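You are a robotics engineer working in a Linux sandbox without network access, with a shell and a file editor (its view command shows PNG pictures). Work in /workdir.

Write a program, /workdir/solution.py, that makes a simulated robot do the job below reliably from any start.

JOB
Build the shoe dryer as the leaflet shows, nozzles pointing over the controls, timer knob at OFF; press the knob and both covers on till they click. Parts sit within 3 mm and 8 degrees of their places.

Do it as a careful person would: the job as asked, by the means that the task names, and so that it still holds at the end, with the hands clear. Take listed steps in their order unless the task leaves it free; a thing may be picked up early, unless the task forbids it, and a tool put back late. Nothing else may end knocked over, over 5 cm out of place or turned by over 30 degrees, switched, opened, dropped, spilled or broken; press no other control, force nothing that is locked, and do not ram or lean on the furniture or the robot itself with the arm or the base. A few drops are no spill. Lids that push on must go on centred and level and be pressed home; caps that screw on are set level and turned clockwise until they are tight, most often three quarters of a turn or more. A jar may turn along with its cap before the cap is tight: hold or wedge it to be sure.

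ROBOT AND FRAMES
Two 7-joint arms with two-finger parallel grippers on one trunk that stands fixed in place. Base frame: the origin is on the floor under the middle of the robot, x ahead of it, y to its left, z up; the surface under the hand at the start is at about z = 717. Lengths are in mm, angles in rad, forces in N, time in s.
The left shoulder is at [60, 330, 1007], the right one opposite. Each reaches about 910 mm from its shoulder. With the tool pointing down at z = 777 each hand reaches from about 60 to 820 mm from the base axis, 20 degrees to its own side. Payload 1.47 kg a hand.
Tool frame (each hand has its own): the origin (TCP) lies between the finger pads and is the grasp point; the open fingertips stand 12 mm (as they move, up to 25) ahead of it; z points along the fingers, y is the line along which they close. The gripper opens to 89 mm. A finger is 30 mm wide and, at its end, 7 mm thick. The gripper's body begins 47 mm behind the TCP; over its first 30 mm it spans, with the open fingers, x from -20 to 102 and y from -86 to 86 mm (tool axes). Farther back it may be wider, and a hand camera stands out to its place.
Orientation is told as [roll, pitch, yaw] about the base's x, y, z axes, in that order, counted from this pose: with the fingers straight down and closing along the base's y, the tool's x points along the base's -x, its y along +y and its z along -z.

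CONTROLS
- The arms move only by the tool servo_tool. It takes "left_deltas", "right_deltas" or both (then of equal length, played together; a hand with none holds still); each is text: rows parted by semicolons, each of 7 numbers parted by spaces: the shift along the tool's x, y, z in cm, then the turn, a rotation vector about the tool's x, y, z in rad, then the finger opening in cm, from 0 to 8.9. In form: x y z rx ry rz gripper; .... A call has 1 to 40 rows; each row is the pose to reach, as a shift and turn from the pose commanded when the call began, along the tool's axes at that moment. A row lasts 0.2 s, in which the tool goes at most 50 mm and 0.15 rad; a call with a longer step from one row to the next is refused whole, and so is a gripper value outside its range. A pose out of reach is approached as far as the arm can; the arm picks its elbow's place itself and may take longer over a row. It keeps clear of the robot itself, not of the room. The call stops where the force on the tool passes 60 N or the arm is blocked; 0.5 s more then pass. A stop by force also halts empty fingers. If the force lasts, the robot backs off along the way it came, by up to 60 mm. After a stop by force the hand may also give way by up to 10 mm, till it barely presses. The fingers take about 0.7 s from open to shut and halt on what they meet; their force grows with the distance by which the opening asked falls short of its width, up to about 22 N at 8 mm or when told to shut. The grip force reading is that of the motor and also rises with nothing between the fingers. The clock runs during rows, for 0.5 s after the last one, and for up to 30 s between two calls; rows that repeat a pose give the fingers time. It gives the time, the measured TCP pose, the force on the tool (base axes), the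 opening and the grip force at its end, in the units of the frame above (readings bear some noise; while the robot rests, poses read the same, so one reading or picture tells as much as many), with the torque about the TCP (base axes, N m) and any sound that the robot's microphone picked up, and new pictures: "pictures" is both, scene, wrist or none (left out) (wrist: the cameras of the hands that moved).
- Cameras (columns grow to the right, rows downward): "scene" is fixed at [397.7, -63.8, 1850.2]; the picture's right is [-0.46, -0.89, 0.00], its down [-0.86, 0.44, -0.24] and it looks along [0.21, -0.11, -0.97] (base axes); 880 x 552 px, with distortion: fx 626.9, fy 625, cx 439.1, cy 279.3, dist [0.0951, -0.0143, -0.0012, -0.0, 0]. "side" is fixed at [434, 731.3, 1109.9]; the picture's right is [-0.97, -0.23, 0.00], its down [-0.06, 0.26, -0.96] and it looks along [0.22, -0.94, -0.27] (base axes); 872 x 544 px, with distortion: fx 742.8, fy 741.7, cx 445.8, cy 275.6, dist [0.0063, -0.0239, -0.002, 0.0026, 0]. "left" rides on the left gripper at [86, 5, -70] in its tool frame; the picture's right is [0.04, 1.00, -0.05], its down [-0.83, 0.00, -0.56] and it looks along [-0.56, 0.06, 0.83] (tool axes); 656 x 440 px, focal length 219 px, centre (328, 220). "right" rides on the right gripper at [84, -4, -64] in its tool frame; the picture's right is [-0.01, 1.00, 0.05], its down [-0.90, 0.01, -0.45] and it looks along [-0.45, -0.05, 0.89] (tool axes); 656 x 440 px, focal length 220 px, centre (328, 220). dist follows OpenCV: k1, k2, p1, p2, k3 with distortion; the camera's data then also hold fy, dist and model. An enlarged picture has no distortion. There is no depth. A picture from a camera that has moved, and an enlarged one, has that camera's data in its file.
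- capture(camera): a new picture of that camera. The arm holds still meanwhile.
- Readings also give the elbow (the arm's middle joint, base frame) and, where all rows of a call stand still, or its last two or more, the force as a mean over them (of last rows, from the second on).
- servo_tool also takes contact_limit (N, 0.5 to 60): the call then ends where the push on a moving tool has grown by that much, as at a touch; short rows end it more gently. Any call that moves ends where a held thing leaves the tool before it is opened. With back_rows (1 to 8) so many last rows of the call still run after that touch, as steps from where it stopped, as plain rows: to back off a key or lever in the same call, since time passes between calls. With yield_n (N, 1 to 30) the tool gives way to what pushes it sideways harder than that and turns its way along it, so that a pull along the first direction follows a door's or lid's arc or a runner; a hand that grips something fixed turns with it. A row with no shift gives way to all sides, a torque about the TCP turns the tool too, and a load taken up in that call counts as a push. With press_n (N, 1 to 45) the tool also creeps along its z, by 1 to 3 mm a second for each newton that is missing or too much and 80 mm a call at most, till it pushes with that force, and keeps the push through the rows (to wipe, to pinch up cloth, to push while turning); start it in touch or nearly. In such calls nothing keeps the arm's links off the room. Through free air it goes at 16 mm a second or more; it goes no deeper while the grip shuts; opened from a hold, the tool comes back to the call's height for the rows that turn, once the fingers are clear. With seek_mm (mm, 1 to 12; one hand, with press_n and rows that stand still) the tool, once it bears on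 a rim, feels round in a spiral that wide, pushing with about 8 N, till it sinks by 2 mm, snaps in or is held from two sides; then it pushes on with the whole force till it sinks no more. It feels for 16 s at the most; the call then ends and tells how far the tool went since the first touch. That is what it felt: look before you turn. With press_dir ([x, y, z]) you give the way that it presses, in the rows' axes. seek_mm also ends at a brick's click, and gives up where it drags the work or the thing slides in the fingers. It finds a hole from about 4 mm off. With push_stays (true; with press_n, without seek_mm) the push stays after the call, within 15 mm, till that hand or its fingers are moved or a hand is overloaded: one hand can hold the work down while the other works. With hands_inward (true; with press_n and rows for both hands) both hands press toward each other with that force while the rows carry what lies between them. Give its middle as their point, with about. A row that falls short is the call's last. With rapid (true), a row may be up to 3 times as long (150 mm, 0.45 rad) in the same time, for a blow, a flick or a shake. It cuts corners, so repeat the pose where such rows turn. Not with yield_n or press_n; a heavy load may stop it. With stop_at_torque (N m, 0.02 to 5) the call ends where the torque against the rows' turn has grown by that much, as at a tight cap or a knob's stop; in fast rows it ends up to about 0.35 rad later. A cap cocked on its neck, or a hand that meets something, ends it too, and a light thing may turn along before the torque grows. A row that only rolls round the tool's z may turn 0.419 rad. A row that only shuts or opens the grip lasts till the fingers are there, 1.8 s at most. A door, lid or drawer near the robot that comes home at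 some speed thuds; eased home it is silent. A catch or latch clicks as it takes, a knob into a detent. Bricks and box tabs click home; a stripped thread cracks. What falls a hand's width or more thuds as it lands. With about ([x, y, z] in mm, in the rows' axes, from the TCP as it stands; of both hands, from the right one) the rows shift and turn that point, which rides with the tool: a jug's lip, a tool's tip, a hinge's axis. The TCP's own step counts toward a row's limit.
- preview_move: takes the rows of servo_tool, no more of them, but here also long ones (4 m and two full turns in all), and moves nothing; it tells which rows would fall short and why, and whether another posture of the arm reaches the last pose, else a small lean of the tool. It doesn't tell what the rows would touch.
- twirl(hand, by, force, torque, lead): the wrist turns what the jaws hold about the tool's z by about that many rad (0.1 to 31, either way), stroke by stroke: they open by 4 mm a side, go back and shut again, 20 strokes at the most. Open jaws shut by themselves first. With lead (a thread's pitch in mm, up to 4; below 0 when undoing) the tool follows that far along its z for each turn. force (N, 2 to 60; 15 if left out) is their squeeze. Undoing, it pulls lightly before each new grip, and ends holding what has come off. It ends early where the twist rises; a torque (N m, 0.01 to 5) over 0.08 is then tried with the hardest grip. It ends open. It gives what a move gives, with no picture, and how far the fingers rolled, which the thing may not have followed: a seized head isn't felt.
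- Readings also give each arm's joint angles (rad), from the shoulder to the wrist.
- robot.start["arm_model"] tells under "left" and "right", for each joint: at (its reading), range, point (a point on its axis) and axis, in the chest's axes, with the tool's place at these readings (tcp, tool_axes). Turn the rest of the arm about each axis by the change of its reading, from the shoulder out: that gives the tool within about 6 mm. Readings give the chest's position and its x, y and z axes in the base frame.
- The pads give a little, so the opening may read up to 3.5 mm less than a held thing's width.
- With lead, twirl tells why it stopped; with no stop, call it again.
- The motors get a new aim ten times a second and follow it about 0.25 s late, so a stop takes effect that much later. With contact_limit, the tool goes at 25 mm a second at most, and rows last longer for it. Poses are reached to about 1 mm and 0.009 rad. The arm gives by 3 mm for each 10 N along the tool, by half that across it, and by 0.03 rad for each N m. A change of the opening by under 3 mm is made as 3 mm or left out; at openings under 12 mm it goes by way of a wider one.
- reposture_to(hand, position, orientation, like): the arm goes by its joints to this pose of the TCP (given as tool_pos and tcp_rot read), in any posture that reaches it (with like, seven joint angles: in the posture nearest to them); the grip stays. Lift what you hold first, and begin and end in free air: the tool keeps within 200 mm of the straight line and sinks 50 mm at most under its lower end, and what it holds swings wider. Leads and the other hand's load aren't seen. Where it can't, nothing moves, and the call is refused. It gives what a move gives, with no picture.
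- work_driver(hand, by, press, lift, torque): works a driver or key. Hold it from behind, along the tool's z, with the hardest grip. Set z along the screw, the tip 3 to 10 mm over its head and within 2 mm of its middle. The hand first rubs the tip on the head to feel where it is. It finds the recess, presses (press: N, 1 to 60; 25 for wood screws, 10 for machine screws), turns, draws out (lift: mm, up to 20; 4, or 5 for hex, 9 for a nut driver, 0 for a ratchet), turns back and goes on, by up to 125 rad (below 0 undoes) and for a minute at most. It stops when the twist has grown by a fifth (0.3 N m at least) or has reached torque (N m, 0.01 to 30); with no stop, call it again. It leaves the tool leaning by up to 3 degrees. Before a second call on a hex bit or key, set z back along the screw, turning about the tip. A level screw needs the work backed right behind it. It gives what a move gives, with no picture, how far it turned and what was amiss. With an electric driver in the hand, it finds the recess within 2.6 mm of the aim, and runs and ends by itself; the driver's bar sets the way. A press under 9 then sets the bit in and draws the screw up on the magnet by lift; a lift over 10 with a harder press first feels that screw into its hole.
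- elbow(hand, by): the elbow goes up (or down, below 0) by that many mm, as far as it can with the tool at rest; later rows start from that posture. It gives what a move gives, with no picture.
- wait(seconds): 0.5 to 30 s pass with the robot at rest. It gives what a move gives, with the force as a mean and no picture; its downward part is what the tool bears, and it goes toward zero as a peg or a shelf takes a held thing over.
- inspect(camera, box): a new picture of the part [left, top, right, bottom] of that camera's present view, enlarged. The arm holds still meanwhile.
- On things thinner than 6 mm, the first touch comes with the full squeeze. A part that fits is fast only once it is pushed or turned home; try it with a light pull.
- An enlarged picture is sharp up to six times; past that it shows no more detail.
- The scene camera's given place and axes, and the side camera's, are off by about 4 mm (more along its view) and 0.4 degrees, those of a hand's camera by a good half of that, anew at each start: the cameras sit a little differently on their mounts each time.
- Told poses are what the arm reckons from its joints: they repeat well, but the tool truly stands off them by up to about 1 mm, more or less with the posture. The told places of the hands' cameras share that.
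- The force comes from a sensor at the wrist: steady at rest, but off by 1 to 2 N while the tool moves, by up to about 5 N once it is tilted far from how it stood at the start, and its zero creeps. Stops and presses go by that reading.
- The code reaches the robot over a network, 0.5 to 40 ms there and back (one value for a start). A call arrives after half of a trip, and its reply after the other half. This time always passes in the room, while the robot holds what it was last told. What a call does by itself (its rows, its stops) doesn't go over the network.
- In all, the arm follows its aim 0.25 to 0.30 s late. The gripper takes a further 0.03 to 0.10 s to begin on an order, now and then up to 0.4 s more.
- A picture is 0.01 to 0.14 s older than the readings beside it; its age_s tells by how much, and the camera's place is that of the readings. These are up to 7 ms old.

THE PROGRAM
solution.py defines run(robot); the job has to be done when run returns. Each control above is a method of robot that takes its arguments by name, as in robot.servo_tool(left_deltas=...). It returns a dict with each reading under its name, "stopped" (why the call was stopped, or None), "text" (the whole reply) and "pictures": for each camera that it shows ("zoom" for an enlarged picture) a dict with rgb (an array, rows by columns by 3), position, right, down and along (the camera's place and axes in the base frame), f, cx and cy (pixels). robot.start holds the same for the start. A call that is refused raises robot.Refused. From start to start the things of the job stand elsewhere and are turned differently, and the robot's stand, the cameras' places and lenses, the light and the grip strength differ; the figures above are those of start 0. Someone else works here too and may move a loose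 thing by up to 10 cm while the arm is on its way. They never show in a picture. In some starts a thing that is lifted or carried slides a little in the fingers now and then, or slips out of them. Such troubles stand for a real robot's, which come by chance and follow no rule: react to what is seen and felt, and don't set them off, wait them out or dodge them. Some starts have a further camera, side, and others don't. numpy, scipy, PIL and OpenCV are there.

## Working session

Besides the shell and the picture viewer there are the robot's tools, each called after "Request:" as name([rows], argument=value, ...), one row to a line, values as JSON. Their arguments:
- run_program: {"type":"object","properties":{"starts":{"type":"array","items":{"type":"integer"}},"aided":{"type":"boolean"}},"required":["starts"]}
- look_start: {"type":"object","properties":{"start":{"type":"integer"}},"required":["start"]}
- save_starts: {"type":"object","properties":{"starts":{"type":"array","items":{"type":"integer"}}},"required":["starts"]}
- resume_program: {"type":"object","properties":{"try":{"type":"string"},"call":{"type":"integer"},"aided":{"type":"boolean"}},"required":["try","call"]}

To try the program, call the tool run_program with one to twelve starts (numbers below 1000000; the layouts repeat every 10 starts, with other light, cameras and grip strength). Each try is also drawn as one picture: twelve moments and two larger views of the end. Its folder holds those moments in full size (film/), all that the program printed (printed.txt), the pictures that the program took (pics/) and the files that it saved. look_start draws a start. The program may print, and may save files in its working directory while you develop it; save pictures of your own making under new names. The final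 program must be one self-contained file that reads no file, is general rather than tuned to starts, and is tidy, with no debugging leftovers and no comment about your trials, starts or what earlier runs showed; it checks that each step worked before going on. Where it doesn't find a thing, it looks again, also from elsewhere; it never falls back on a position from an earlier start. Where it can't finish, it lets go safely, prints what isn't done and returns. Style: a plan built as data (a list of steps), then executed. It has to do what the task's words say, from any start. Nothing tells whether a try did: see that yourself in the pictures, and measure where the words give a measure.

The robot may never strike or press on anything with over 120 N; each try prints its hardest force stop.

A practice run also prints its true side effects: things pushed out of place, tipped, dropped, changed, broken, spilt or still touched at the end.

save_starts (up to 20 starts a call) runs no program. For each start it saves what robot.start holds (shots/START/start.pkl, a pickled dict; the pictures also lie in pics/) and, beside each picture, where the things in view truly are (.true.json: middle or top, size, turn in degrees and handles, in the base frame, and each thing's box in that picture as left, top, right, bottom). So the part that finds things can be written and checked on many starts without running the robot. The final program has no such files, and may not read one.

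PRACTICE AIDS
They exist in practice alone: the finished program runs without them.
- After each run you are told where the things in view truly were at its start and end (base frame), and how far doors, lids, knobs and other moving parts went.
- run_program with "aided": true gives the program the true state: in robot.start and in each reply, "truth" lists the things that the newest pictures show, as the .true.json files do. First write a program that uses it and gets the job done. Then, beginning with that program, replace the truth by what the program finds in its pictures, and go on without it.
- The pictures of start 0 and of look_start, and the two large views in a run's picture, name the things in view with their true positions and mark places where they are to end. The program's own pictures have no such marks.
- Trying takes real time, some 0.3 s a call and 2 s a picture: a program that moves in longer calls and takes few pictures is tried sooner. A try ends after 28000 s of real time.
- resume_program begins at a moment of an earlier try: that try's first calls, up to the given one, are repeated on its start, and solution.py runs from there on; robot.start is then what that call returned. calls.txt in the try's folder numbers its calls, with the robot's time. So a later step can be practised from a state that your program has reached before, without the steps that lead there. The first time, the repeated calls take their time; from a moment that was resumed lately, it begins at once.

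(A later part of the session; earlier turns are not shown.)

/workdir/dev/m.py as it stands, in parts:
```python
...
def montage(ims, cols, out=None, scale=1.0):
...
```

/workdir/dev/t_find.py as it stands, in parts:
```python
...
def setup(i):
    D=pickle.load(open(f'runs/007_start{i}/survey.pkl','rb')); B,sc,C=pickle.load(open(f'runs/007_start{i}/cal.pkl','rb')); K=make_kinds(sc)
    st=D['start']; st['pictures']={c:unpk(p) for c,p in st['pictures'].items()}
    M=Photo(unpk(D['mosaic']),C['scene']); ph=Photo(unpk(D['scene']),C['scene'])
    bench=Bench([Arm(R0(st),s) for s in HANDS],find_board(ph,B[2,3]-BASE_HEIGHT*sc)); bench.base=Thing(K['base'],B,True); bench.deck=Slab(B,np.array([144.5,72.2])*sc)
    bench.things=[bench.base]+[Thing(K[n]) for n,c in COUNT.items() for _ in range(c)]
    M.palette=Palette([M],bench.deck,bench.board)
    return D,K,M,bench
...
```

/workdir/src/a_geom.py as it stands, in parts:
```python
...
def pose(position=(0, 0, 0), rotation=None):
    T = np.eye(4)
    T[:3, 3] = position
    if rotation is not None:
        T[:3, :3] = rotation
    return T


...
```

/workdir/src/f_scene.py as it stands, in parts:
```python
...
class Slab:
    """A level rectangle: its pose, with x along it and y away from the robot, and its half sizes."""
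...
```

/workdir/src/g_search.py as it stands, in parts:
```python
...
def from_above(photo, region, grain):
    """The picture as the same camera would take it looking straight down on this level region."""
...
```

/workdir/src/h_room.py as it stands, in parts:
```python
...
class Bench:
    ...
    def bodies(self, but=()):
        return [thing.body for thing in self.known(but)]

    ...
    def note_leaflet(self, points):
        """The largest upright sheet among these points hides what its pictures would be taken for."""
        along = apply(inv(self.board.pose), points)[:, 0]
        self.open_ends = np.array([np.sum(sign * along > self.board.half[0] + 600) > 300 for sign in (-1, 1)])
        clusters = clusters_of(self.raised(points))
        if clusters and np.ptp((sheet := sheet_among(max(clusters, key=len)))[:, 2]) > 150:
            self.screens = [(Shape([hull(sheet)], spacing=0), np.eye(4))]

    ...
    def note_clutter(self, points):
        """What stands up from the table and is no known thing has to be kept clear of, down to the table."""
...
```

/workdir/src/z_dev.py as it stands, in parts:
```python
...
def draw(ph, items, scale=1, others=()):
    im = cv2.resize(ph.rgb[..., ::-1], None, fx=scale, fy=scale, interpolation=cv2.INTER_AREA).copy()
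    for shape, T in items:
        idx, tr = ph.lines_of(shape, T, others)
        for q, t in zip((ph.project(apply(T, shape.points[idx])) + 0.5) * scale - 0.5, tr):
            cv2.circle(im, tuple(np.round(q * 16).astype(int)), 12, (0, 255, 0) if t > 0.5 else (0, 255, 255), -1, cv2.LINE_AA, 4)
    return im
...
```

```bash
cd /workdir && cat src/i_plan.py src/k_steps.py src/z_dev.py dev/all.py dev/t_find.py dev/t_plan.py exp/e4.py
```

```text
# ======================================================================================
# Choosing grasps, and places at which to take a part anew
# ======================================================================================

STAND_OFF = 45.0        # the straight way to a grasp
MOST_LEAN = 1.1
MOVE_COST = 2.5


@dataclass(eq=False)
class Spot:
    """A pose of a part that is reached, and left, straight up and down."""
    pose: np.ndarray
    depth: float = 0.0      # how far the part is in or over something else there
    cost: float = 0.0
    short: float = 0.0      # how far above its seat the part is let go

    @property
    def rise(self):
        return max(self.depth + 12, 25)


@dataclass
class Move:
    thing: Thing
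    arm: Arm
    grasp: np.ndarray       # the tool's pose in the part's frame
    width: float
    skewed: bool            # the pads meet the faces aslant, so the part will turn in the grip
    source: Spot
    target: Spot
    openings: tuple         # for taking and for letting go
    is_last: bool
    cost: float             # of all moves still to come


def grasps_on(kind, grip):
    """For every pitch, the few best places of the pads on these faces: (tool pose, cost)."""
    width, side = kind.scale * grip.width, X + Y - grip.axis
    face = kind.scale * np.array([u * side + v * Z for u in np.unique(np.linspace(*grip.across, 13))
                                  for v in np.unique(np.linspace(*grip.height, 13))])
    aside, bite = np.array(list(itertools.product((0, -4, 4, -8, 8), (6, 7, 8, 9, 10, 12, 14, 17, 21, 26)))).T
    cloud, reach = kind.shape.cloud, fingertips(width)
    wider = np.abs(cloud @ grip.axis) > width / 2 + 0.5
    for pitch in np.radians(np.arange(0, 360, 10)):
        ahead = np.sin(pitch) * side - np.cos(pitch) * Z
        across = np.cross(grip.axis, ahead)
        tips = np.outer(face.mean(0) @ across + aside, across) + np.outer((face @ ahead).min() + bite, ahead)

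        def under_pads(points, inset):
            beside, behind = (tips @ across)[:, None] - points @ across, (tips @ ahead)[:, None] - points @ ahead
            return (np.abs(beside) < PAD_HALF_WIDTH - 2 * inset) & (behind > inset) & (behind < PAD_LENGTH - 4 * inset)

        extent = np.array([length(np.ptp(face[held], axis=0)) if held.any() else 0 for held in under_pads(face, 1.5)])
        able = (extent > 4) & ~under_pads(cloud[wider], -1).any(1) & (tips @ ahead - (cloud @ ahead).min() < reach + 38)
        costs = 0.5 * (7 / np.maximum(extent, 1)) ** 2 + (3 / bite) ** 2 + (aside / 25) ** 2
        corners = tips[:, None] + np.outer([-PAD_HALF_WIDTH, PAD_HALF_WIDTH], across)
        choices = [able & (bite <= 10)] + [able & (apply(rest, corners)[..., 2].min(1) > least)
                                           for rest in kind.rests if -rest[2, :3] @ ahead > np.cos(MOST_LEAN)
                                           for least in (1.9, 4.6, 18)]
        for k in {np.where(choice, costs, np.inf).argmin() for choice in choices if choice.any()}:
            yield pose(tips[k] - reach * ahead, np.column_stack([across, grip.axis, ahead])), costs[k]


@functools.cache
def grasps_of(kind, skewed):
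    """All grasps of a kind: the tool's poses in its frame, the widths, the costs and the skews."""
    found = []
    for grip in kind.grips:
        width = kind.scale * grip.width
        for T, cost in grasps_on(kind, grip):
            if kind.is_round:
                found += [(spin(angle) @ T, width, cost, 0) for angle in np.arange(24) * np.pi / 12]
            else:
                pivot = apply(T, Z * (fingertips(width) - 8))
                found += [(turned(T, skew * T[:3, 0], pivot) @ spin(flip), width, cost + 8 * abs(skew), skew)
                          for flip in (0, np.pi) for skew in (0.2 * np.arange(-3, 4) if skewed else [0])]
    return [np.array(column) for column in zip(*found)]


class Planner:
    """Finds the cheapest chain of moves that takes a thing to one of the goals, by way of stations."""

    def __init__(self, bench, thing, goals, stations=(), skewed=False, without=(), failed=()):
        self.bench, self.thing = bench, thing
        self.rooms = [Room(bench, arm, (thing, *without)) for arm in bench.arms]
        self.spots, self.goals = [Spot(thing.pose, 18), *stations, *goals], len(goals)
        self.grasps, self.widths, self.grasp_costs, self.skews = grasps_of(thing.kind, skewed)
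        self.grasp_costs = self.grasp_costs + sum(
            2.0 * (length(rotvec(self.grasps[:, :3, :3] @ T[:3, :3].T)) < 0.5) for T in failed)
        self.costs = np.array([[self.rough_costs(arm, spot) for spot in self.spots] for arm in bench.arms])
        self.openings = np.zeros(self.costs.shape)

    def rough_costs(self, arm, spot):
        """What each grasp costs at this spot, as far as reach and the floor tell."""
        poses = spot.pose @ self.grasps
        lean = np.arccos(np.clip(-poses[:, 2, 2], -1, 1))
        as_it_lies = spot.depth == 0 and spot.pose[2, :3] @ self.thing.pose[2, :3] > 0.9
        able = (lean < MOST_LEAN) & ((self.skews == 0) | as_it_lies | (spot is self.spots[0]))
        tips = poses[:, :3, 3] + fingertips(self.widths)[:, None] * poses[:, :3, 2]
        for side in (PAD_HALF_WIDTH, -PAD_HALF_WIDTH):
            able &= self.bench.above_floor(tips + side * poses[:, :3, 0]) > 1.2
        poses, costs = poses[able], np.full(len(able), np.inf)
        if len(poses):
            strain = np.max([arm.strain(poses), arm.strain(shifted(poses, Z * spot.rise), 0.5)], 0)
            costs[able] = strain + 0.8 * lean[able] ** 2 + 0.4
        return costs

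    def check(self, hand, place, numbers):
        """Puts in the true costs of these grasps, by the room that the hand has, and the best openings."""
        room, spot = self.rooms[hand], self.spots[place]
        poses, widths = spot.pose @ self.grasps[numbers], self.widths[numbers]

        def risk(offsets, openings):
            way = np.vstack([shifted(poses, offset) for offset in offsets])
            centres, radii = room.arm.balls(way, np.tile(openings, len(offsets)))
            things, floor = (free.reshape(len(offsets), len(poses), -1).min(0)
                             for free in (room.clearance(centres, radii), self.bench.above_floor(centres) - radii))
            tip = radii < 6
            shares = np.array([1.0 / np.maximum(floor[:, tip].min(1), 0.01), 1.0 / np.maximum(things[:, tip].min(1), 0.01),
                               3.0 / np.maximum(np.minimum(things, floor)[:, ~tip].min(1), 0.01)])
            return np.where(shares.max(0) > 1, np.inf, [0.6, 4, 3] @ shares ** 2)

        closed = risk([Z * spot.rise * share for share in (0, 0.5, 1)], widths)
        extras = [(16, 0), (10, 0.2), (6, 0.9)] if place < len(self.spots) - self.goals else [(9, 0), (5, 0.3)]
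        sizes = np.array([widths + extra + 25 * np.abs(self.skews[numbers]) for extra, _ in extras])
        opened = np.array([cost + risk([-back * poses[:, :3, 2] for back in (0, 20, STAND_OFF)], size)
                           for size, (_, cost) in zip(sizes, extras)])
        self.costs[hand, place, numbers] += np.maximum(closed, opened.min(0)) - 0.4
        self.openings[hand, place, numbers] = sizes[opened.argmin(0), np.arange(len(poses))]

    def is_covered(self):
        """Whether something lies on the thing or hangs over it."""
        shape, T = self.thing.body
        upper = apply(T, shape.skin[shape.skin_normals @ T[2, :3] > 0.5])
        way = np.vstack([upper + Z * up for up in np.arange(4, self.spots[0].rise, 4)])
        return np.sum(self.rooms[0].trees[0][0].query(way, distance_upper_bound=2)[0] < 2) > 8

    def first_move(self, most=4):
        if self.is_covered():
            return None
        spot_costs, first_goal = np.array([spot.cost for spot in self.spots]), len(self.spots) - self.goals
        for attempt in range(120):
            costs = self.costs + (self.openings == 0) * 0.01 * attempt
            reached, layers = np.r_[0, np.full(len(self.spots) - 1, np.inf)], []
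            for _ in range(most if first_goal > 1 else 1):
                taken = costs[:, :first_goal] + reached[:first_goal, None] + self.grasp_costs + MOVE_COST
                put = costs + taken.min(1)[:, None] + spot_costs[:, None]
                reached = put.min((0, 2))
                layers.append((taken, put, reached))
            totals = np.array([layer[2][first_goal:] for layer in layers])
            if np.isinf(totals.min()):
                return None
            count, goal = np.unravel_index(totals.argmin(), totals.shape)
            source, unchecked = first_goal + goal, False
            for taken, put, _ in layers[count::-1]:
                target = source
                hand, number = np.unravel_index(put[:, target].argmin(), put[:, target].shape)
                source = taken[hand, :, number].argmin()
                for place in (source, target):
                    if self.openings[hand, place, number] == 0:
                        worth = self.costs[hand, source] + self.costs[hand, target] + self.grasp_costs
                        open_ones = np.flatnonzero(np.isfinite(worth) & (self.openings[hand, place] == 0))
                        self.check(hand, place, np.union1d(open_ones[np.argsort(worth[open_ones])[:10 + attempt]], [number]))
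                        unchecked = True
            if not unchecked:
                self.attempts = attempt  #DEV
                return Move(self.thing, self.bench.arms[hand], self.grasps[number], self.widths[number],
                            self.skews[number] != 0, self.spots[0], self.spots[target],
                            tuple(self.openings[hand, [0, target], number]), count == 0, totals.min())
        return None


def stations_for(bench, thing, away_from=None):
    """Spots at which to set the thing down: roomy places on the board, and for a nozzle the free holders."""
    kind, board = thing.kind, bench.board
    grid = apply(board.pose, list(itertools.product(*(np.arange(45 - half, half - 44, 15) for half in board.half), [0])))
    others = [apply(T, shape.cloud) for shape, T in bench.bodies(() if away_from else (thing,))]
    room = cKDTree(np.vstack(others + [bench.clutter])[:, :2]).query(grid[:, :2])[0]
    reaches = np.array([length((grid - arm.shoulder)[:, :2]) for arm in bench.arms])
    worth = np.minimum(room, 75) + 0.3 * np.minimum(-board.beyond(grid).max(1), 80)
    places = {np.argmax(worth - 0.4 * np.maximum(reach - 600, 0) - 0.02 * length(grid - thing.middle))
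              for reach in (*reaches, reaches.max(0))}
    upright = thing.pose[2, 2] > 0.8
    rests = kind.rests[1:len(kind.usual)] if kind.name == "nozzle" else kind.rests[:1] if upright else kind.rests
    stations = [Spot(pose(grid[k]) @ spin(yaw) @ rest, cost=(25 / (room[k] - span + 10)) ** 2)
                for k in places for rest in rests if room[k] > (span := length(apply(rest, kind.shape.corners)[:, :2]).max()) + 4
                for yaw in heading(board.pose[:, 0]) + np.arange(8) * np.pi / 4]
    if kind.name == "nozzle":
        parts = cKDTree(np.vstack([apply(other.pose, other.kind.shape.cloud)
                                   for other in bench.known((thing,)) if other.kind.name != "holder"]))
        poses = [holder.pose @ spin(yaw) for holder in bench.known() if holder.kind.name == "holder" for yaw in (0, np.pi)]
        stations += [Spot(T, HOLDER_HEIGHT, 0.3) for T in poses if parts.query(apply(T, kind.shape.cloud))[0].min() > 4
                     and not (away_from and length(T[:3, 3] - away_from.middle) < 130)]
    return stations


# ======================================================================================
# The leaflet's steps
# ======================================================================================

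@dataclass(eq=False)
class Step:
    picture: int            # the leaflet's number; steps of one picture may be done in any order
    part: str
    place: tuple            # of the part's foot, in the base's frame
    depth: float            # how far it goes into or over what takes it
    clicks: bool = False
    thing: Thing = None     # the part that sits there

    @property
    def done(self):
        return self.thing is not None and self.thing.fitted

    def seat(self, base):
        return base.pose @ pose(np.multiply(self.place, base.kind.scale))


def leaflet_steps():
    tubes = list(zip(["long tube", "long tube", "short tube", "short tube"], SPIGOTS))
    lowest_first = [tubes[k] for k in (2, 3, 1, 0)]
    return [
        Step(2, "cedar block", (*POCKET, -POCKET_DEPTH), POCKET_DEPTH),
        Step(2, "fan wheel", (*WELL, -WELL_DEPTH), WELL_DEPTH),
        Step(3, "air filter", (*WELL, -FILTER_PLUG), FILTER_PLUG),
        Step(4, "timer knob", (*SHAFT, 0), 10, clicks=True),
        Step(4, "cedar cover", (*POCKET, 0), 13, clicks=True),
        Step(4, "intake cover", (*WELL, 0), 12, clicks=True),
        *(Step(5, "drip cup", (*at, 0), SPIGOT_HEIGHT) for at in (SPIGOTS[k] for k in (2, 1, 3, 0))),
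        *(Step(6, name, (*at, CUP_FLOOR), SPIGOT_HEIGHT - CUP_FLOOR) for name, at in lowest_first),
        *(Step(7, "nozzle", (*at, CUP_FLOOR + TUBE_LENGTH[name] - NOZZLE_PLUG), NOZZLE_PLUG) for name, at in lowest_first),
    ]


def goals_for(step, base, kind):
    """The spots at which a part is right for this step. A fan may be let go once it is on its spindle."""
    alike = [spin(angle) for angle in np.arange(kind.turns) * 2 * np.pi / kind.turns]
    if kind.name in TUBE_LENGTH:
        alike += [turned(T, X * np.pi, kind.shape.middle) for T in alike]
    shorts = (6, 9, 12, 15) if kind.name == "fan wheel" else (0,)
    return [Spot(shifted(step.seat(base) @ T, Z * short), step.depth - short, 0.15 * short, short)
            for T in alike for short in shorts]


import pickle, time, os, sys
np.set_printoptions(precision=2, suppress=True, linewidth=220)
T0 = time.time()
LOGFILE = 'log.txt'
def log(*a):
    line = '%4d ' % (time.time() - T0) + ' '.join('%.2f' % v if isinstance(v, (float, np.floating)) else str(v) for v in a)
    if LOGFILE is None: print(line)
    else:
        with open(LOGFILE, 'a') as f: print(line, file=f)
def log_move(arm, batch, options, reply):
    E = inv(batch[-1]) @ arm.pose
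    extra = [l for l in reply['text'].splitlines() if not l.startswith(('left_', 'right_', 'chest', 'time', 'stopped', 'left joints', 'right joints', 'truth'))]
    log('   #%s' % getattr(arm.robot, '_n', '?'), 't=%.0f' % reply['time'], arm.side[0], len(batch), {k: (np.round(v, 2).tolist()) for k, v in options.items()} or '', 'at', arm.pose[:3, 3].round(1), 'err', (arm.pose[:3, 3] - batch[-1][:3, 3]).round(1), '%.3f' % gap(batch[-1], arm.pose)[1],
        'o', arm.opening, 'F', arm.force, 'elb %d' % length(arm.posture(arm.pose[None])['elbow'][0] - arm.elbow), reply['stopped'] or '', extra or '')
def pk(picture):
    p = dict(picture); p['rgb'] = cv2.imencode('.png', p['rgb'])[1]; return p
def show(T):
    return '%s yaw %.1f tilt %.1f' % (T[:3, 3].round(1), np.degrees(heading(T[:, 0])), np.degrees(np.arccos(np.clip(T[2, 2], -1, 1))))
def draw(ph, items, scale=1, others=()):
    im = cv2.resize(ph.rgb[..., ::-1], None, fx=scale, fy=scale, interpolation=cv2.INTER_AREA).copy()
    for shape, T in items:
        idx, tr = ph.lines_of(shape, T, others)
        for q, t in zip((ph.project(apply(T, shape.points[idx])) + 0.5) * scale - 0.5, tr):
            cv2.circle(im, tuple(np.round(q * 16).astype(int)), 12, (0, 255, 0) if t > 0.5 else (0, 255, 255), -1, cv2.LINE_AA, 4)
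    return im
NSNAP = [0]
def snap(name, photos, items, others=()):
    if LOGFILE is None: return
    os.makedirs('ov', exist_ok=True)
    for ph in photos:
        NSNAP[0] += 1
        cv2.imwrite('ov/%03d_%s.jpg' % (NSNAP[0], name.replace(' ', '_')), draw(ph, items, 1, others))
    return NSNAP[0]
import sys,glob,json,time,pickle; sys.path.insert(0,'/workdir/dev')
from m import montage
for _f in sorted(glob.glob('/workdir/src/*.py')): exec(compile(open(_f).read(),_f,'exec'))
LOGFILE=None
def start(i): return pickle.load(open(f'/workdir/shots/{i}/start.pkl','rb'))
def unpk(p):
    p=dict(p); p['rgb']=cv2.imdecode(p['rgb'],1); return p
exec(open('/workdir/dev/all.py').read())
COUNT={'nozzle':4,'drip cup':4,'air filter':1,'fan wheel':1,'intake cover':1,'long tube':2,'short tube':2,'cedar cover':1,'cedar block':1,'timer knob':1,'holder':4,'peg':4}
class R0:
    def __init__(s,st): s.start=st
def setup(i):
    D=pickle.load(open(f'runs/007_start{i}/survey.pkl','rb')); B,sc,C=pickle.load(open(f'runs/007_start{i}/cal.pkl','rb')); K=make_kinds(sc)
    st=D['start']; st['pictures']={c:unpk(p) for c,p in st['pictures'].items()}
    M=Photo(unpk(D['mosaic']),C['scene']); ph=Photo(unpk(D['scene']),C['scene'])
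    bench=Bench([Arm(R0(st),s) for s in HANDS],find_board(ph,B[2,3]-BASE_HEIGHT*sc)); bench.base=Thing(K['base'],B,True); bench.deck=Slab(B,np.array([144.5,72.2])*sc)
    bench.things=[bench.base]+[Thing(K[n]) for n,c in COUNT.items() for _ in range(c)]
    M.palette=Palette([M],bench.deck,bench.board)
    return D,K,M,bench
if __name__=='__main__':
    ims=[]
    for i in map(int,sys.argv[1:]):
        D,K,M,bench=setup(i); t=time.time(); print(i,M.palette.white,np.round(M.palette.wood,2))
        region=Slab(bench.board.pose,bench.board.half+[170,110])
        find_missing(bench,[M],region,list(COUNT))
        print(i,'missing',[t_.kind.name for t_ in bench.things if t_.pose is None],'%.1f'%(time.time()-t))
        for tr in D['start']['truth'] if 0 else []: print(tr)
        pickle.dump([(t_.kind.name,t_.pose) for t_ in bench.things],open(f'runs/007_start{i}/things.pkl','wb'))
        fl=from_above(M,Slab(bench.board.pose@pose([40,0,0]),bench.board.half+[90,50]),0.55); ims.append(draw(fl,bench.bodies(),1,bench.bodies()))
    montage(ims,1,'v/a.png')
import sys; A=sys.argv[1:]; __name__='x'
exec(open('/workdir/dev/t_find.py').read())
def hp(x,C={}): return Photo(unpk(x['pic']),C.get(x['side']),[(hand_screen(x['opening']),x['tool'])])
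for i in map(int,A):
    D,K,M,bench=setup(i); t=time.time(); C=pickle.load(open(f'runs/007_start{i}/cal.pkl','rb'))[2]
    f=f'runs/007_start{i}/state.pkl'
    if not os.path.exists(f):
        M.rgb[(M.rgb<=1).all(2)]=0
        pts=np.vstack([edge_points(V[2],V[:2]+V[3:]) for V in ([hp(x,C) for x in g] for g in D['near'])])
        bench.note_leaflet(pts)
        find_missing(bench,[M],Slab(bench.board.pose,bench.board.half+[170,110]),bench.things)
        pickle.dump((pts,[t_.pose for t_ in bench.things]),open(f,'wb'))
    pts,P=pickle.load(open(f,'rb')); bench.note_leaflet(pts)
    for t_,p in zip(bench.things,P): t_.pose=p
    bench.note_clutter(pts)
    print('==',i,'missing',[t_.kind.name for t_ in bench.things if t_.pose is None],bench.open_ends,'%.1f'%(time.time()-t))
    out=[]
    for st in leaflet_steps():
        t=time.time(); s=st.part[:8]+':'
        for n in range(5):
            cands=[x for x in bench.loose() if x.kind.name==st.part and x.pose is not None]; goals=goals_for(st,bench.base,K[st.part])
            ms=[m for x in cands if (m:=Planner(bench,x,goals).first_move())]
            for sk in (False,True):
                if not ms or (not sk and min(m.cost for m in ms)>7): ms+=[m for x in cands if (m:=Planner(bench,x,goals,stations_for(bench,x),sk).first_move())]
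            if not ms:
                s+=' NONE(%s)'%[(x.middle.round().tolist(),Planner(bench,x,goals).is_covered()) for x in cands]; cands[0].pose=goals[0].pose; cands[0].fitted=True; break
            m=min(ms,key=lambda m:m.cost); ln=lambda S:np.degrees(np.arccos(-(S.pose@m.grasp)[2,2].clip(-1,1)))
            s+=' %s%s%.1f(%d>%d%s)'%(m.arm.side[0],'S' if m.skewed else '',m.cost,ln(m.source),ln(m.target),'H' if m.target.depth==HOLDER_HEIGHT else 's%d'%m.target.short if m.target.short else ''); m.thing.pose=shifted(m.target.pose,-Z*m.target.short)
            if m.is_last: m.thing.fitted=True; break
        out.append(s+' %.0fs'%(time.time()-t))
    print(' | '.join(out))

def run(robot):
    D=dict(cal=[],wide=[],near=[]); t=time.time()
    arms=[Arm(robot,s) for s in HANDS]
    for a in arms: a.go_home_first()
    K=make_kinds(1.0)
    pic=take_picture(robot,'scene',None); D['scene']=pk(pic); ph=Photo(pic)
    board=find_board(ph,725); B=find_base(ph,board,K['base'].shape)
    m=mosaic(robot,'scene',ph,board.corners(np.array([200,130])),3); m['rgb']=m['rgb'].astype(np.uint8); D['mosaic']=pk(m)
    log('mosaic',m['rgb'].shape)
    bench=Bench(arms,board); hx,hy=board.half
    bench.unexplored=[Slab(board.pose@pose([0,0,170]),board.half+[300,60]),Slab(board.pose@pose([0,hy+230,300]),np.array([hx+300,200]))]+[Slab(board.pose@pose([s*(hx+170),0,330]),np.array([150,hy+40])) for s in (1,-1)]
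    def visit(arm,target,dist,bonus):
        room=Room(bench,arm)
        for T in itertools.islice(room.viewpoints(target,dist,unit([-0.5,0,1]),0,bonus),5):
            way=room.route(arm.aim,T,0)
            if way: arm.follow(way,0); return True
        log('no view',arm.side,target)
    def rec(arm,p): return dict(side=arm.side,pic=pk(p),tool=arm.pose,opening=arm.opening,q=arm.joints)
    try:
        for arm in arms:
            seen=[]
            for k in range(3):
                def bonus(s,R): return 3*np.min([np.minimum(length(rotvec(R@Q.T)),1.5)+2*np.minimum(length(s-u),0.6) for u,Q in seen],0) if seen else 0
                if visit(arm,B[:3,3],[240,280,330,390],bonus):
                    seen.append((arm.pose[:3,:3]@unit([-0.5,0,1]),arm.pose[:3,:3]))
                    arm.lens.told=arm.pose@arm.mount; arm.lens.correct(np.eye(4))
                    D['cal'].append(rec(arm,take_picture(robot,arm.side,arm.lens,apply(B,K['base'].shape.corners),20)))
                    D['wide'].append(rec(arm,take_picture(robot,arm.side,None)))
            for x,y in ((-hx-60,0),(0,hy),(hx+60,0)):
                target=apply(board.pose,[x,y,60])
                if min(arms,key=lambda a:length(a.shoulder-target)) is not arm: continue
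                want=unit(board.pose[:3,:3]@[0.45*np.sign(x),0.6,-1])
                if visit(arm,target,[450,520,600],lambda s,R:-5*length(s-want)):
                    A=arm.aim; back=unit((arm.shoulder-A[:3,3])*[1,1,0]); side=np.cross(Z,back); side*=-np.sign(side@board.pose[:3,0]*(x+.01))
                    D['near'].append([])
                    for d in (0*Z,60*back,60*back+60*side,15*back+60*side):
                        arm.glide(shifted(A,d)); D['near'][-1].append(rec(arm,take_picture(robot,arm.side,None)))
            way=Room(bench,arm).route(arm.aim,arm.home,0)
            if way: arm.follow(way); arm.raise_elbow()
            else: log('no way home'); break
    finally:
        D['start']={k:(v if k!='pictures' else {c:pk(p) for c,p in v.items()}) for k,v in robot.start.items()}
        pickle.dump(D,open('survey.pkl','wb'))
```

```bash
cd /workdir; sed -i 's/; bench.deck=Slab(B,np.array(\[144.5,72.2\])\*sc)//; s/find_missing(bench,\[M\],region,list(COUNT))/find_missing(bench,[M],region,bench.things)/' dev/t_find.py && (timeout 550 python dev/t_plan.py 10 11 > /tmp/p1.txt 2>&1 & timeout 550 python dev/t_plan.py 13 14 > /tmp/p2.txt 2>&1; wait; cat /tmp/p1.txt /tmp/p2.txt)
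```

```text
  10      found nozzle False 1 0.74 403.20 [ 583.3 -492.3  727.6] yaw -11.5 tilt 5.8
  12      found fan wheel False 1 0.75 862.08 [ 532.1 -147.6  726.1] yaw 0.3 tilt 0.2
  16      found long tube False 0 0.53 444.80 [ 573.  -422.3  724.5] yaw -12.1 tilt 1.5
  22      found peg False 2 0.67 59.52 [733.5  59.9 724.6] yaw -12.8 tilt 0.0
  22      found peg False 2 0.67 47.36 [735.6  62.4 724.6] yaw -103.0 tilt 0.0
  22      found peg False 2 0.60 47.04 [ 812.8 -303.8  724.6] yaw -103.2 tilt 0.0
  22      found peg False 2 0.59 47.04 [ 818.7 -278.8  724.6] yaw -103.2 tilt 0.0
  22 clutter 4169 [-215.  190.    8.] [227. 428. 261.]
  22 clutter 149 [-152.  203.    8.] [-85. 248.  63.]
  22 clutter 303 [480.  54.  16.] [567. 119. 258.]
  22 clutter 42 [620. 478.  98.] [641. 543. 218.]
== 10 missing ['peg', 'peg'] [ True False] 22.1
cedar bl: NONE([([642.0, -605.0, 736.0], np.False_)]) 0s | fan whee: r5.3(0>0s9) 3s | air filt: r4.6(9>10) 1s | timer kn: r4.6(6>0) 0s | cedar co: r3.5(5>0) 0s | intake c: r3.6(0>0) 0s | drip cup: r3.8(10>10) 0s | drip cup: r4.4(20>20) 0s | drip cup: r4.0(0>0) 0s | drip cup: NONE([([871.0, 125.0, 731.0], np.False_)]) 0s | short tu: r2.9(9>10) 0s | short tu: r2.9(9>10) 0s | long tub: r3.1(19>19) 0s | long tub: r3.3(29>30) 0s | nozzle: r3.0(11>10) 0s | nozzle: r3.1(15>10) 0s | nozzle: l11.0(17>9) r7.0(20>40H) r3.1(19>19) 1s | nozzle: NONE([([808.0, 86.0, 763.0], np.False_)]) 1s
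  40      found nozzle False 1 0.55 384.00 [646.3 493.9 741.4] yaw -3.1 tilt 56.9
  42      found fan wheel False 1 0.73 844.48 [534.  203.  738.7] yaw -7.6 tilt 0.3
  45      found long tube False 0 0.67 441.60 [656.5 265.7 738.3] yaw 176.9 tilt 0.3
  47      found short tube False 0 0.51 347.20 [616.3 -65.8 738.5] yaw 143.6 tilt 2.5
  48      found cedar block False 0 0.61 91.84 [648.8 449.8 738.1] yaw -0.8 tilt 5.4
  48      found cedar block False 0 0.56 164.80 [652.9 483.  731.1] yaw -3.9 tilt 7.1
  48      found cedar block False 0 0.55 164.80 [650.7 477.4 739.4] yaw 175.5 tilt 7.5
  48      found cedar block False 0 0.54 128.64 [649.6 474.8 739.3] yaw 107.0 tilt 3.7
  50      found timer knob False 1 0.68 166.40 [619.3 198.7 737.4] yaw 95.5 tilt 0.7
  50      found timer knob False 1 0.68 166.40 [619.4 198.8 737.2] yaw 95.2 tilt 0.8
  50      found timer knob False 1 0.67 166.40 [619.2 198.6 737.9] yaw 94.7 tilt 1.1
  52      found nozzle True 1 0.86 203.20 [645.9 492.9 743.1] yaw -2.7 tilt 57.6
  54      found timer knob True 1 0.73 160.00 [618.  196.4 756.1] yaw 126.5 tilt 177.3
  54 clutter 4231 [-206.  189.    8.] [230. 390. 266.]
  54 clutter 54 [609. 464. 177.] [664. 537. 287.]
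  54 clutter 115 [ 607. -406.   15.] [ 626. -393.  197.]
== 11 missing [] [ True False] 22.9
cedar bl: NONE([([652.0, 137.0, 749.0], np.False_)]) 1s | fan whee: l5.7(30>30s6) 3s | air filt: l4.3(9>10) 0s | timer kn: NONE([([618.0, 197.0, 747.0], np.False_)]) 1s | cedar co: r3.8(11>10) 0s | intake c: l3.8(9>10) 1s | drip cup: l4.8(30>29) 0s | drip cup: l4.6(20>19) 0s | drip cup: r9.1(0>0) r4.9(29>29) 1s | drip cup: r8.4(0>0) l4.3(9>10) 0s | short tu: l4.0(30>30) 0s | short tu: r3.4(30>30) 0s | long tub: l3.4(19>19) 0s | long tub: l3.2(19>19) 0s | nozzle: l3.5(30>29) 0s | nozzle: r7.2(32>30H) r3.4(29>29) 1s | nozzle: l6.9(27>29H) l3.2(20>19) 1s | nozzle: r10.9(23>29) l6.9(20>39H) l3.1(20>19) 1s
  11      found drip cup False 1 0.66 356.16 [527.3  62.7 711.1] yaw 122.7 tilt 11.6
  11      found drip cup False 1 0.62 415.68 [528.2  59.9 713.4] yaw 120.5 tilt 4.4
  11      found drip cup False 1 0.60 410.88 [528.2  60.1 713.2] yaw 120.6 tilt 4.2
  12      found fan wheel False 1 0.73 850.88 [607.6   9.5 722.3] yaw 10.8 tilt 0.5
  15      found long tube False 0 0.64 457.60 [ 484.7 -198.1  714.1] yaw 47.8 tilt 1.2
  15      found long tube False 0 0.53 452.48 [ 480.7 -198.4  712.5] yaw 137.0 tilt 0.5
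  17      found short tube False 0 0.56 346.88 [ 486.8 -204.7  715.3] yaw 136.2 tilt 0.2
  17      found short tube False 0 0.55 357.44 [ 487.4 -205.6  713.3] yaw 47.2 tilt 0.2
  21      found drip cup True 1 0.62 415.68 [528.2  59.9 713.4] yaw 120.5 tilt 4.4
  21 clutter 2398 [-120.  213.    8.] [314. 435. 257.]
  21 clutter 205 [-74. 249.   8.] [-16. 299.  55.]
  21 clutter 292 [492.  -0.   8.] [585. 102. 154.]
  21 clutter 84 [ 613. -408.    8.] [ 631. -394.  150.]
== 13 missing ['peg', 'peg'] [ True False] 21.7
cedar bl: NONE([([780.0, -353.0, 733.0], np.False_)]) 1s | fan whee: r5.1(0>0s6) 2s | air filt: r4.3(5>10) 0s | timer kn: r5.2(9>10) 0s | cedar co: r3.8(4>10) 0s | intake c: r3.6(0>0) 0s | drip cup: r3.9(8>19) 1s | drip cup: r4.1(19>19) 0s | drip cup: r3.9(10>10) 1s | drip cup: NONE([([528.0, 59.0, 720.0], np.False_)]) 2s | short tu: r3.1(19>19) 0s | short tu: r2.9(9>10) 0s | long tub: r3.3(29>30) 0s | long tub: r4.2(39>40) 0s | nozzle: r7.1(20>40H) r3.0(9>10) 1s | nozzle: l8.5(10>50H) r4.3(29>29) 1s | nozzle: r9.5(0>60H) r3.3(19>19) 1s | nozzle: l12.7(39>39) r7.4(20>39H) r3.6(30>29) 1s
  46      found fan wheel False 1 0.73 863.68 [561.5 175.2 721.3] yaw 4.1 tilt 0.1
  51      found short tube False 2 0.52 311.36 [815.5  50.8 767.1] yaw 97.4 tilt 3.9
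  54      found timer knob False 1 0.75 166.40 [656.2  67.9 720. ] yaw -148.7 tilt 0.7
  55      found peg False 2 0.52 42.56 [ 865.1 -321.3  720.8] yaw 7.1 tilt 0.0
  59      found short tube True 2 0.73 332.48 [ 704.9 -510.3  726.1] yaw 112.3 tilt 89.3
  59      found short tube True 1 0.66 332.48 [ 754.5 -517.8  730. ] yaw -29.3 tilt 93.3
  59      found short tube True 0 0.52 311.36 [815.5  50.8 767.1] yaw 97.4 tilt 3.9
  59 clutter 4700 [-180.  201.    8.] [251. 414. 268.]
  59 clutter 45 [ 600. -345.    8.] [ 630. -338.  154.]
== 14 missing ['holder', 'peg', 'peg'] [ True False] 25.6
cedar bl: NONE([([834.0, -233.0, 732.0], np.False_)]) 0s | fan whee: r5.7(29>29s6) 1s | air filt: NONE([([552.0, -111.0, 717.0], np.False_)]) 3s | timer kn: l4.9(20>19) 0s | cedar co: r6.8(12>19) r3.5(19>19) 1s | intake c: l4.2(19>19) 0s | drip cup: r6.1(29>29) 0s | drip cup: l5.8(30>29) 0s | drip cup: r5.7(29>30) 0s | drip cup: l4.9(20>19) 0s | short tu: r8.6(39>50) r4.2(30>30) 1s | short tu: r8.6(34>59) r3.7(30>30) 1s | long tub: r4.7(40>40) 0s | long tub: l3.8(20>19) 0s | nozzle: r8.6(4>50H) r4.1(29>29) 1s | nozzle: l10.4(5>0) r7.2(30>29H) r3.4(30>29) 2s | nozzle: l8.6(22>49H) l3.9(40>40) 1s | nozzle: rS14.4(41>40) l7.2(20>39H) l3.4(30>29) 2s
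```

View /workdir/start0/pics/000_side.png

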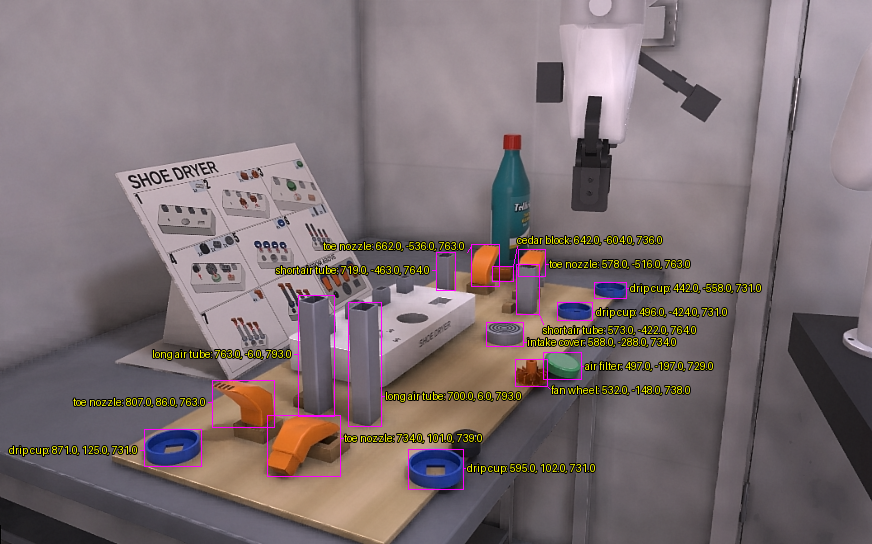

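```bash
cd /workdir && cat > dev/t_show.py <<'EOF'
import sys; A=sys.argv[1:]; __name__='x'
exec(open('/workdir/dev/t_find.py').read())
def load(i):
    D,K,M,bench=setup(i)
    pts,P=pickle.load(open(f'runs/007_start{i}/state.pkl','rb')); bench.note_leaflet(pts)
    for t_,p in zip(bench.things,P): t_.pose=p
    bench.note_clutter(pts)
    return D,K,M,bench
if A and A[0]=='show':
    ims=[]
    for i in map(int,A[1:]):
        D,K,M,bench=load(i)
        fl=from_above(M,Slab(bench.board.pose@pose([40,0,0]),bench.board.half+[90,60]),0.7); ims.append(draw(fl,bench.bodies(),1,bench.bodies()))
    montage(ims,1,'v/a.png')
EOF
python dev/t_show.py show 10 13 14 | tail -3
```

```text
   0 clutter 84 [ 613. -408.    8.] [ 631. -394.  150.]
   1 clutter 4700 [-180.  201.    8.] [251. 414. 268.]
   1 clutter 45 [ 600. -345.    8.] [ 630. -338.  154.]
```

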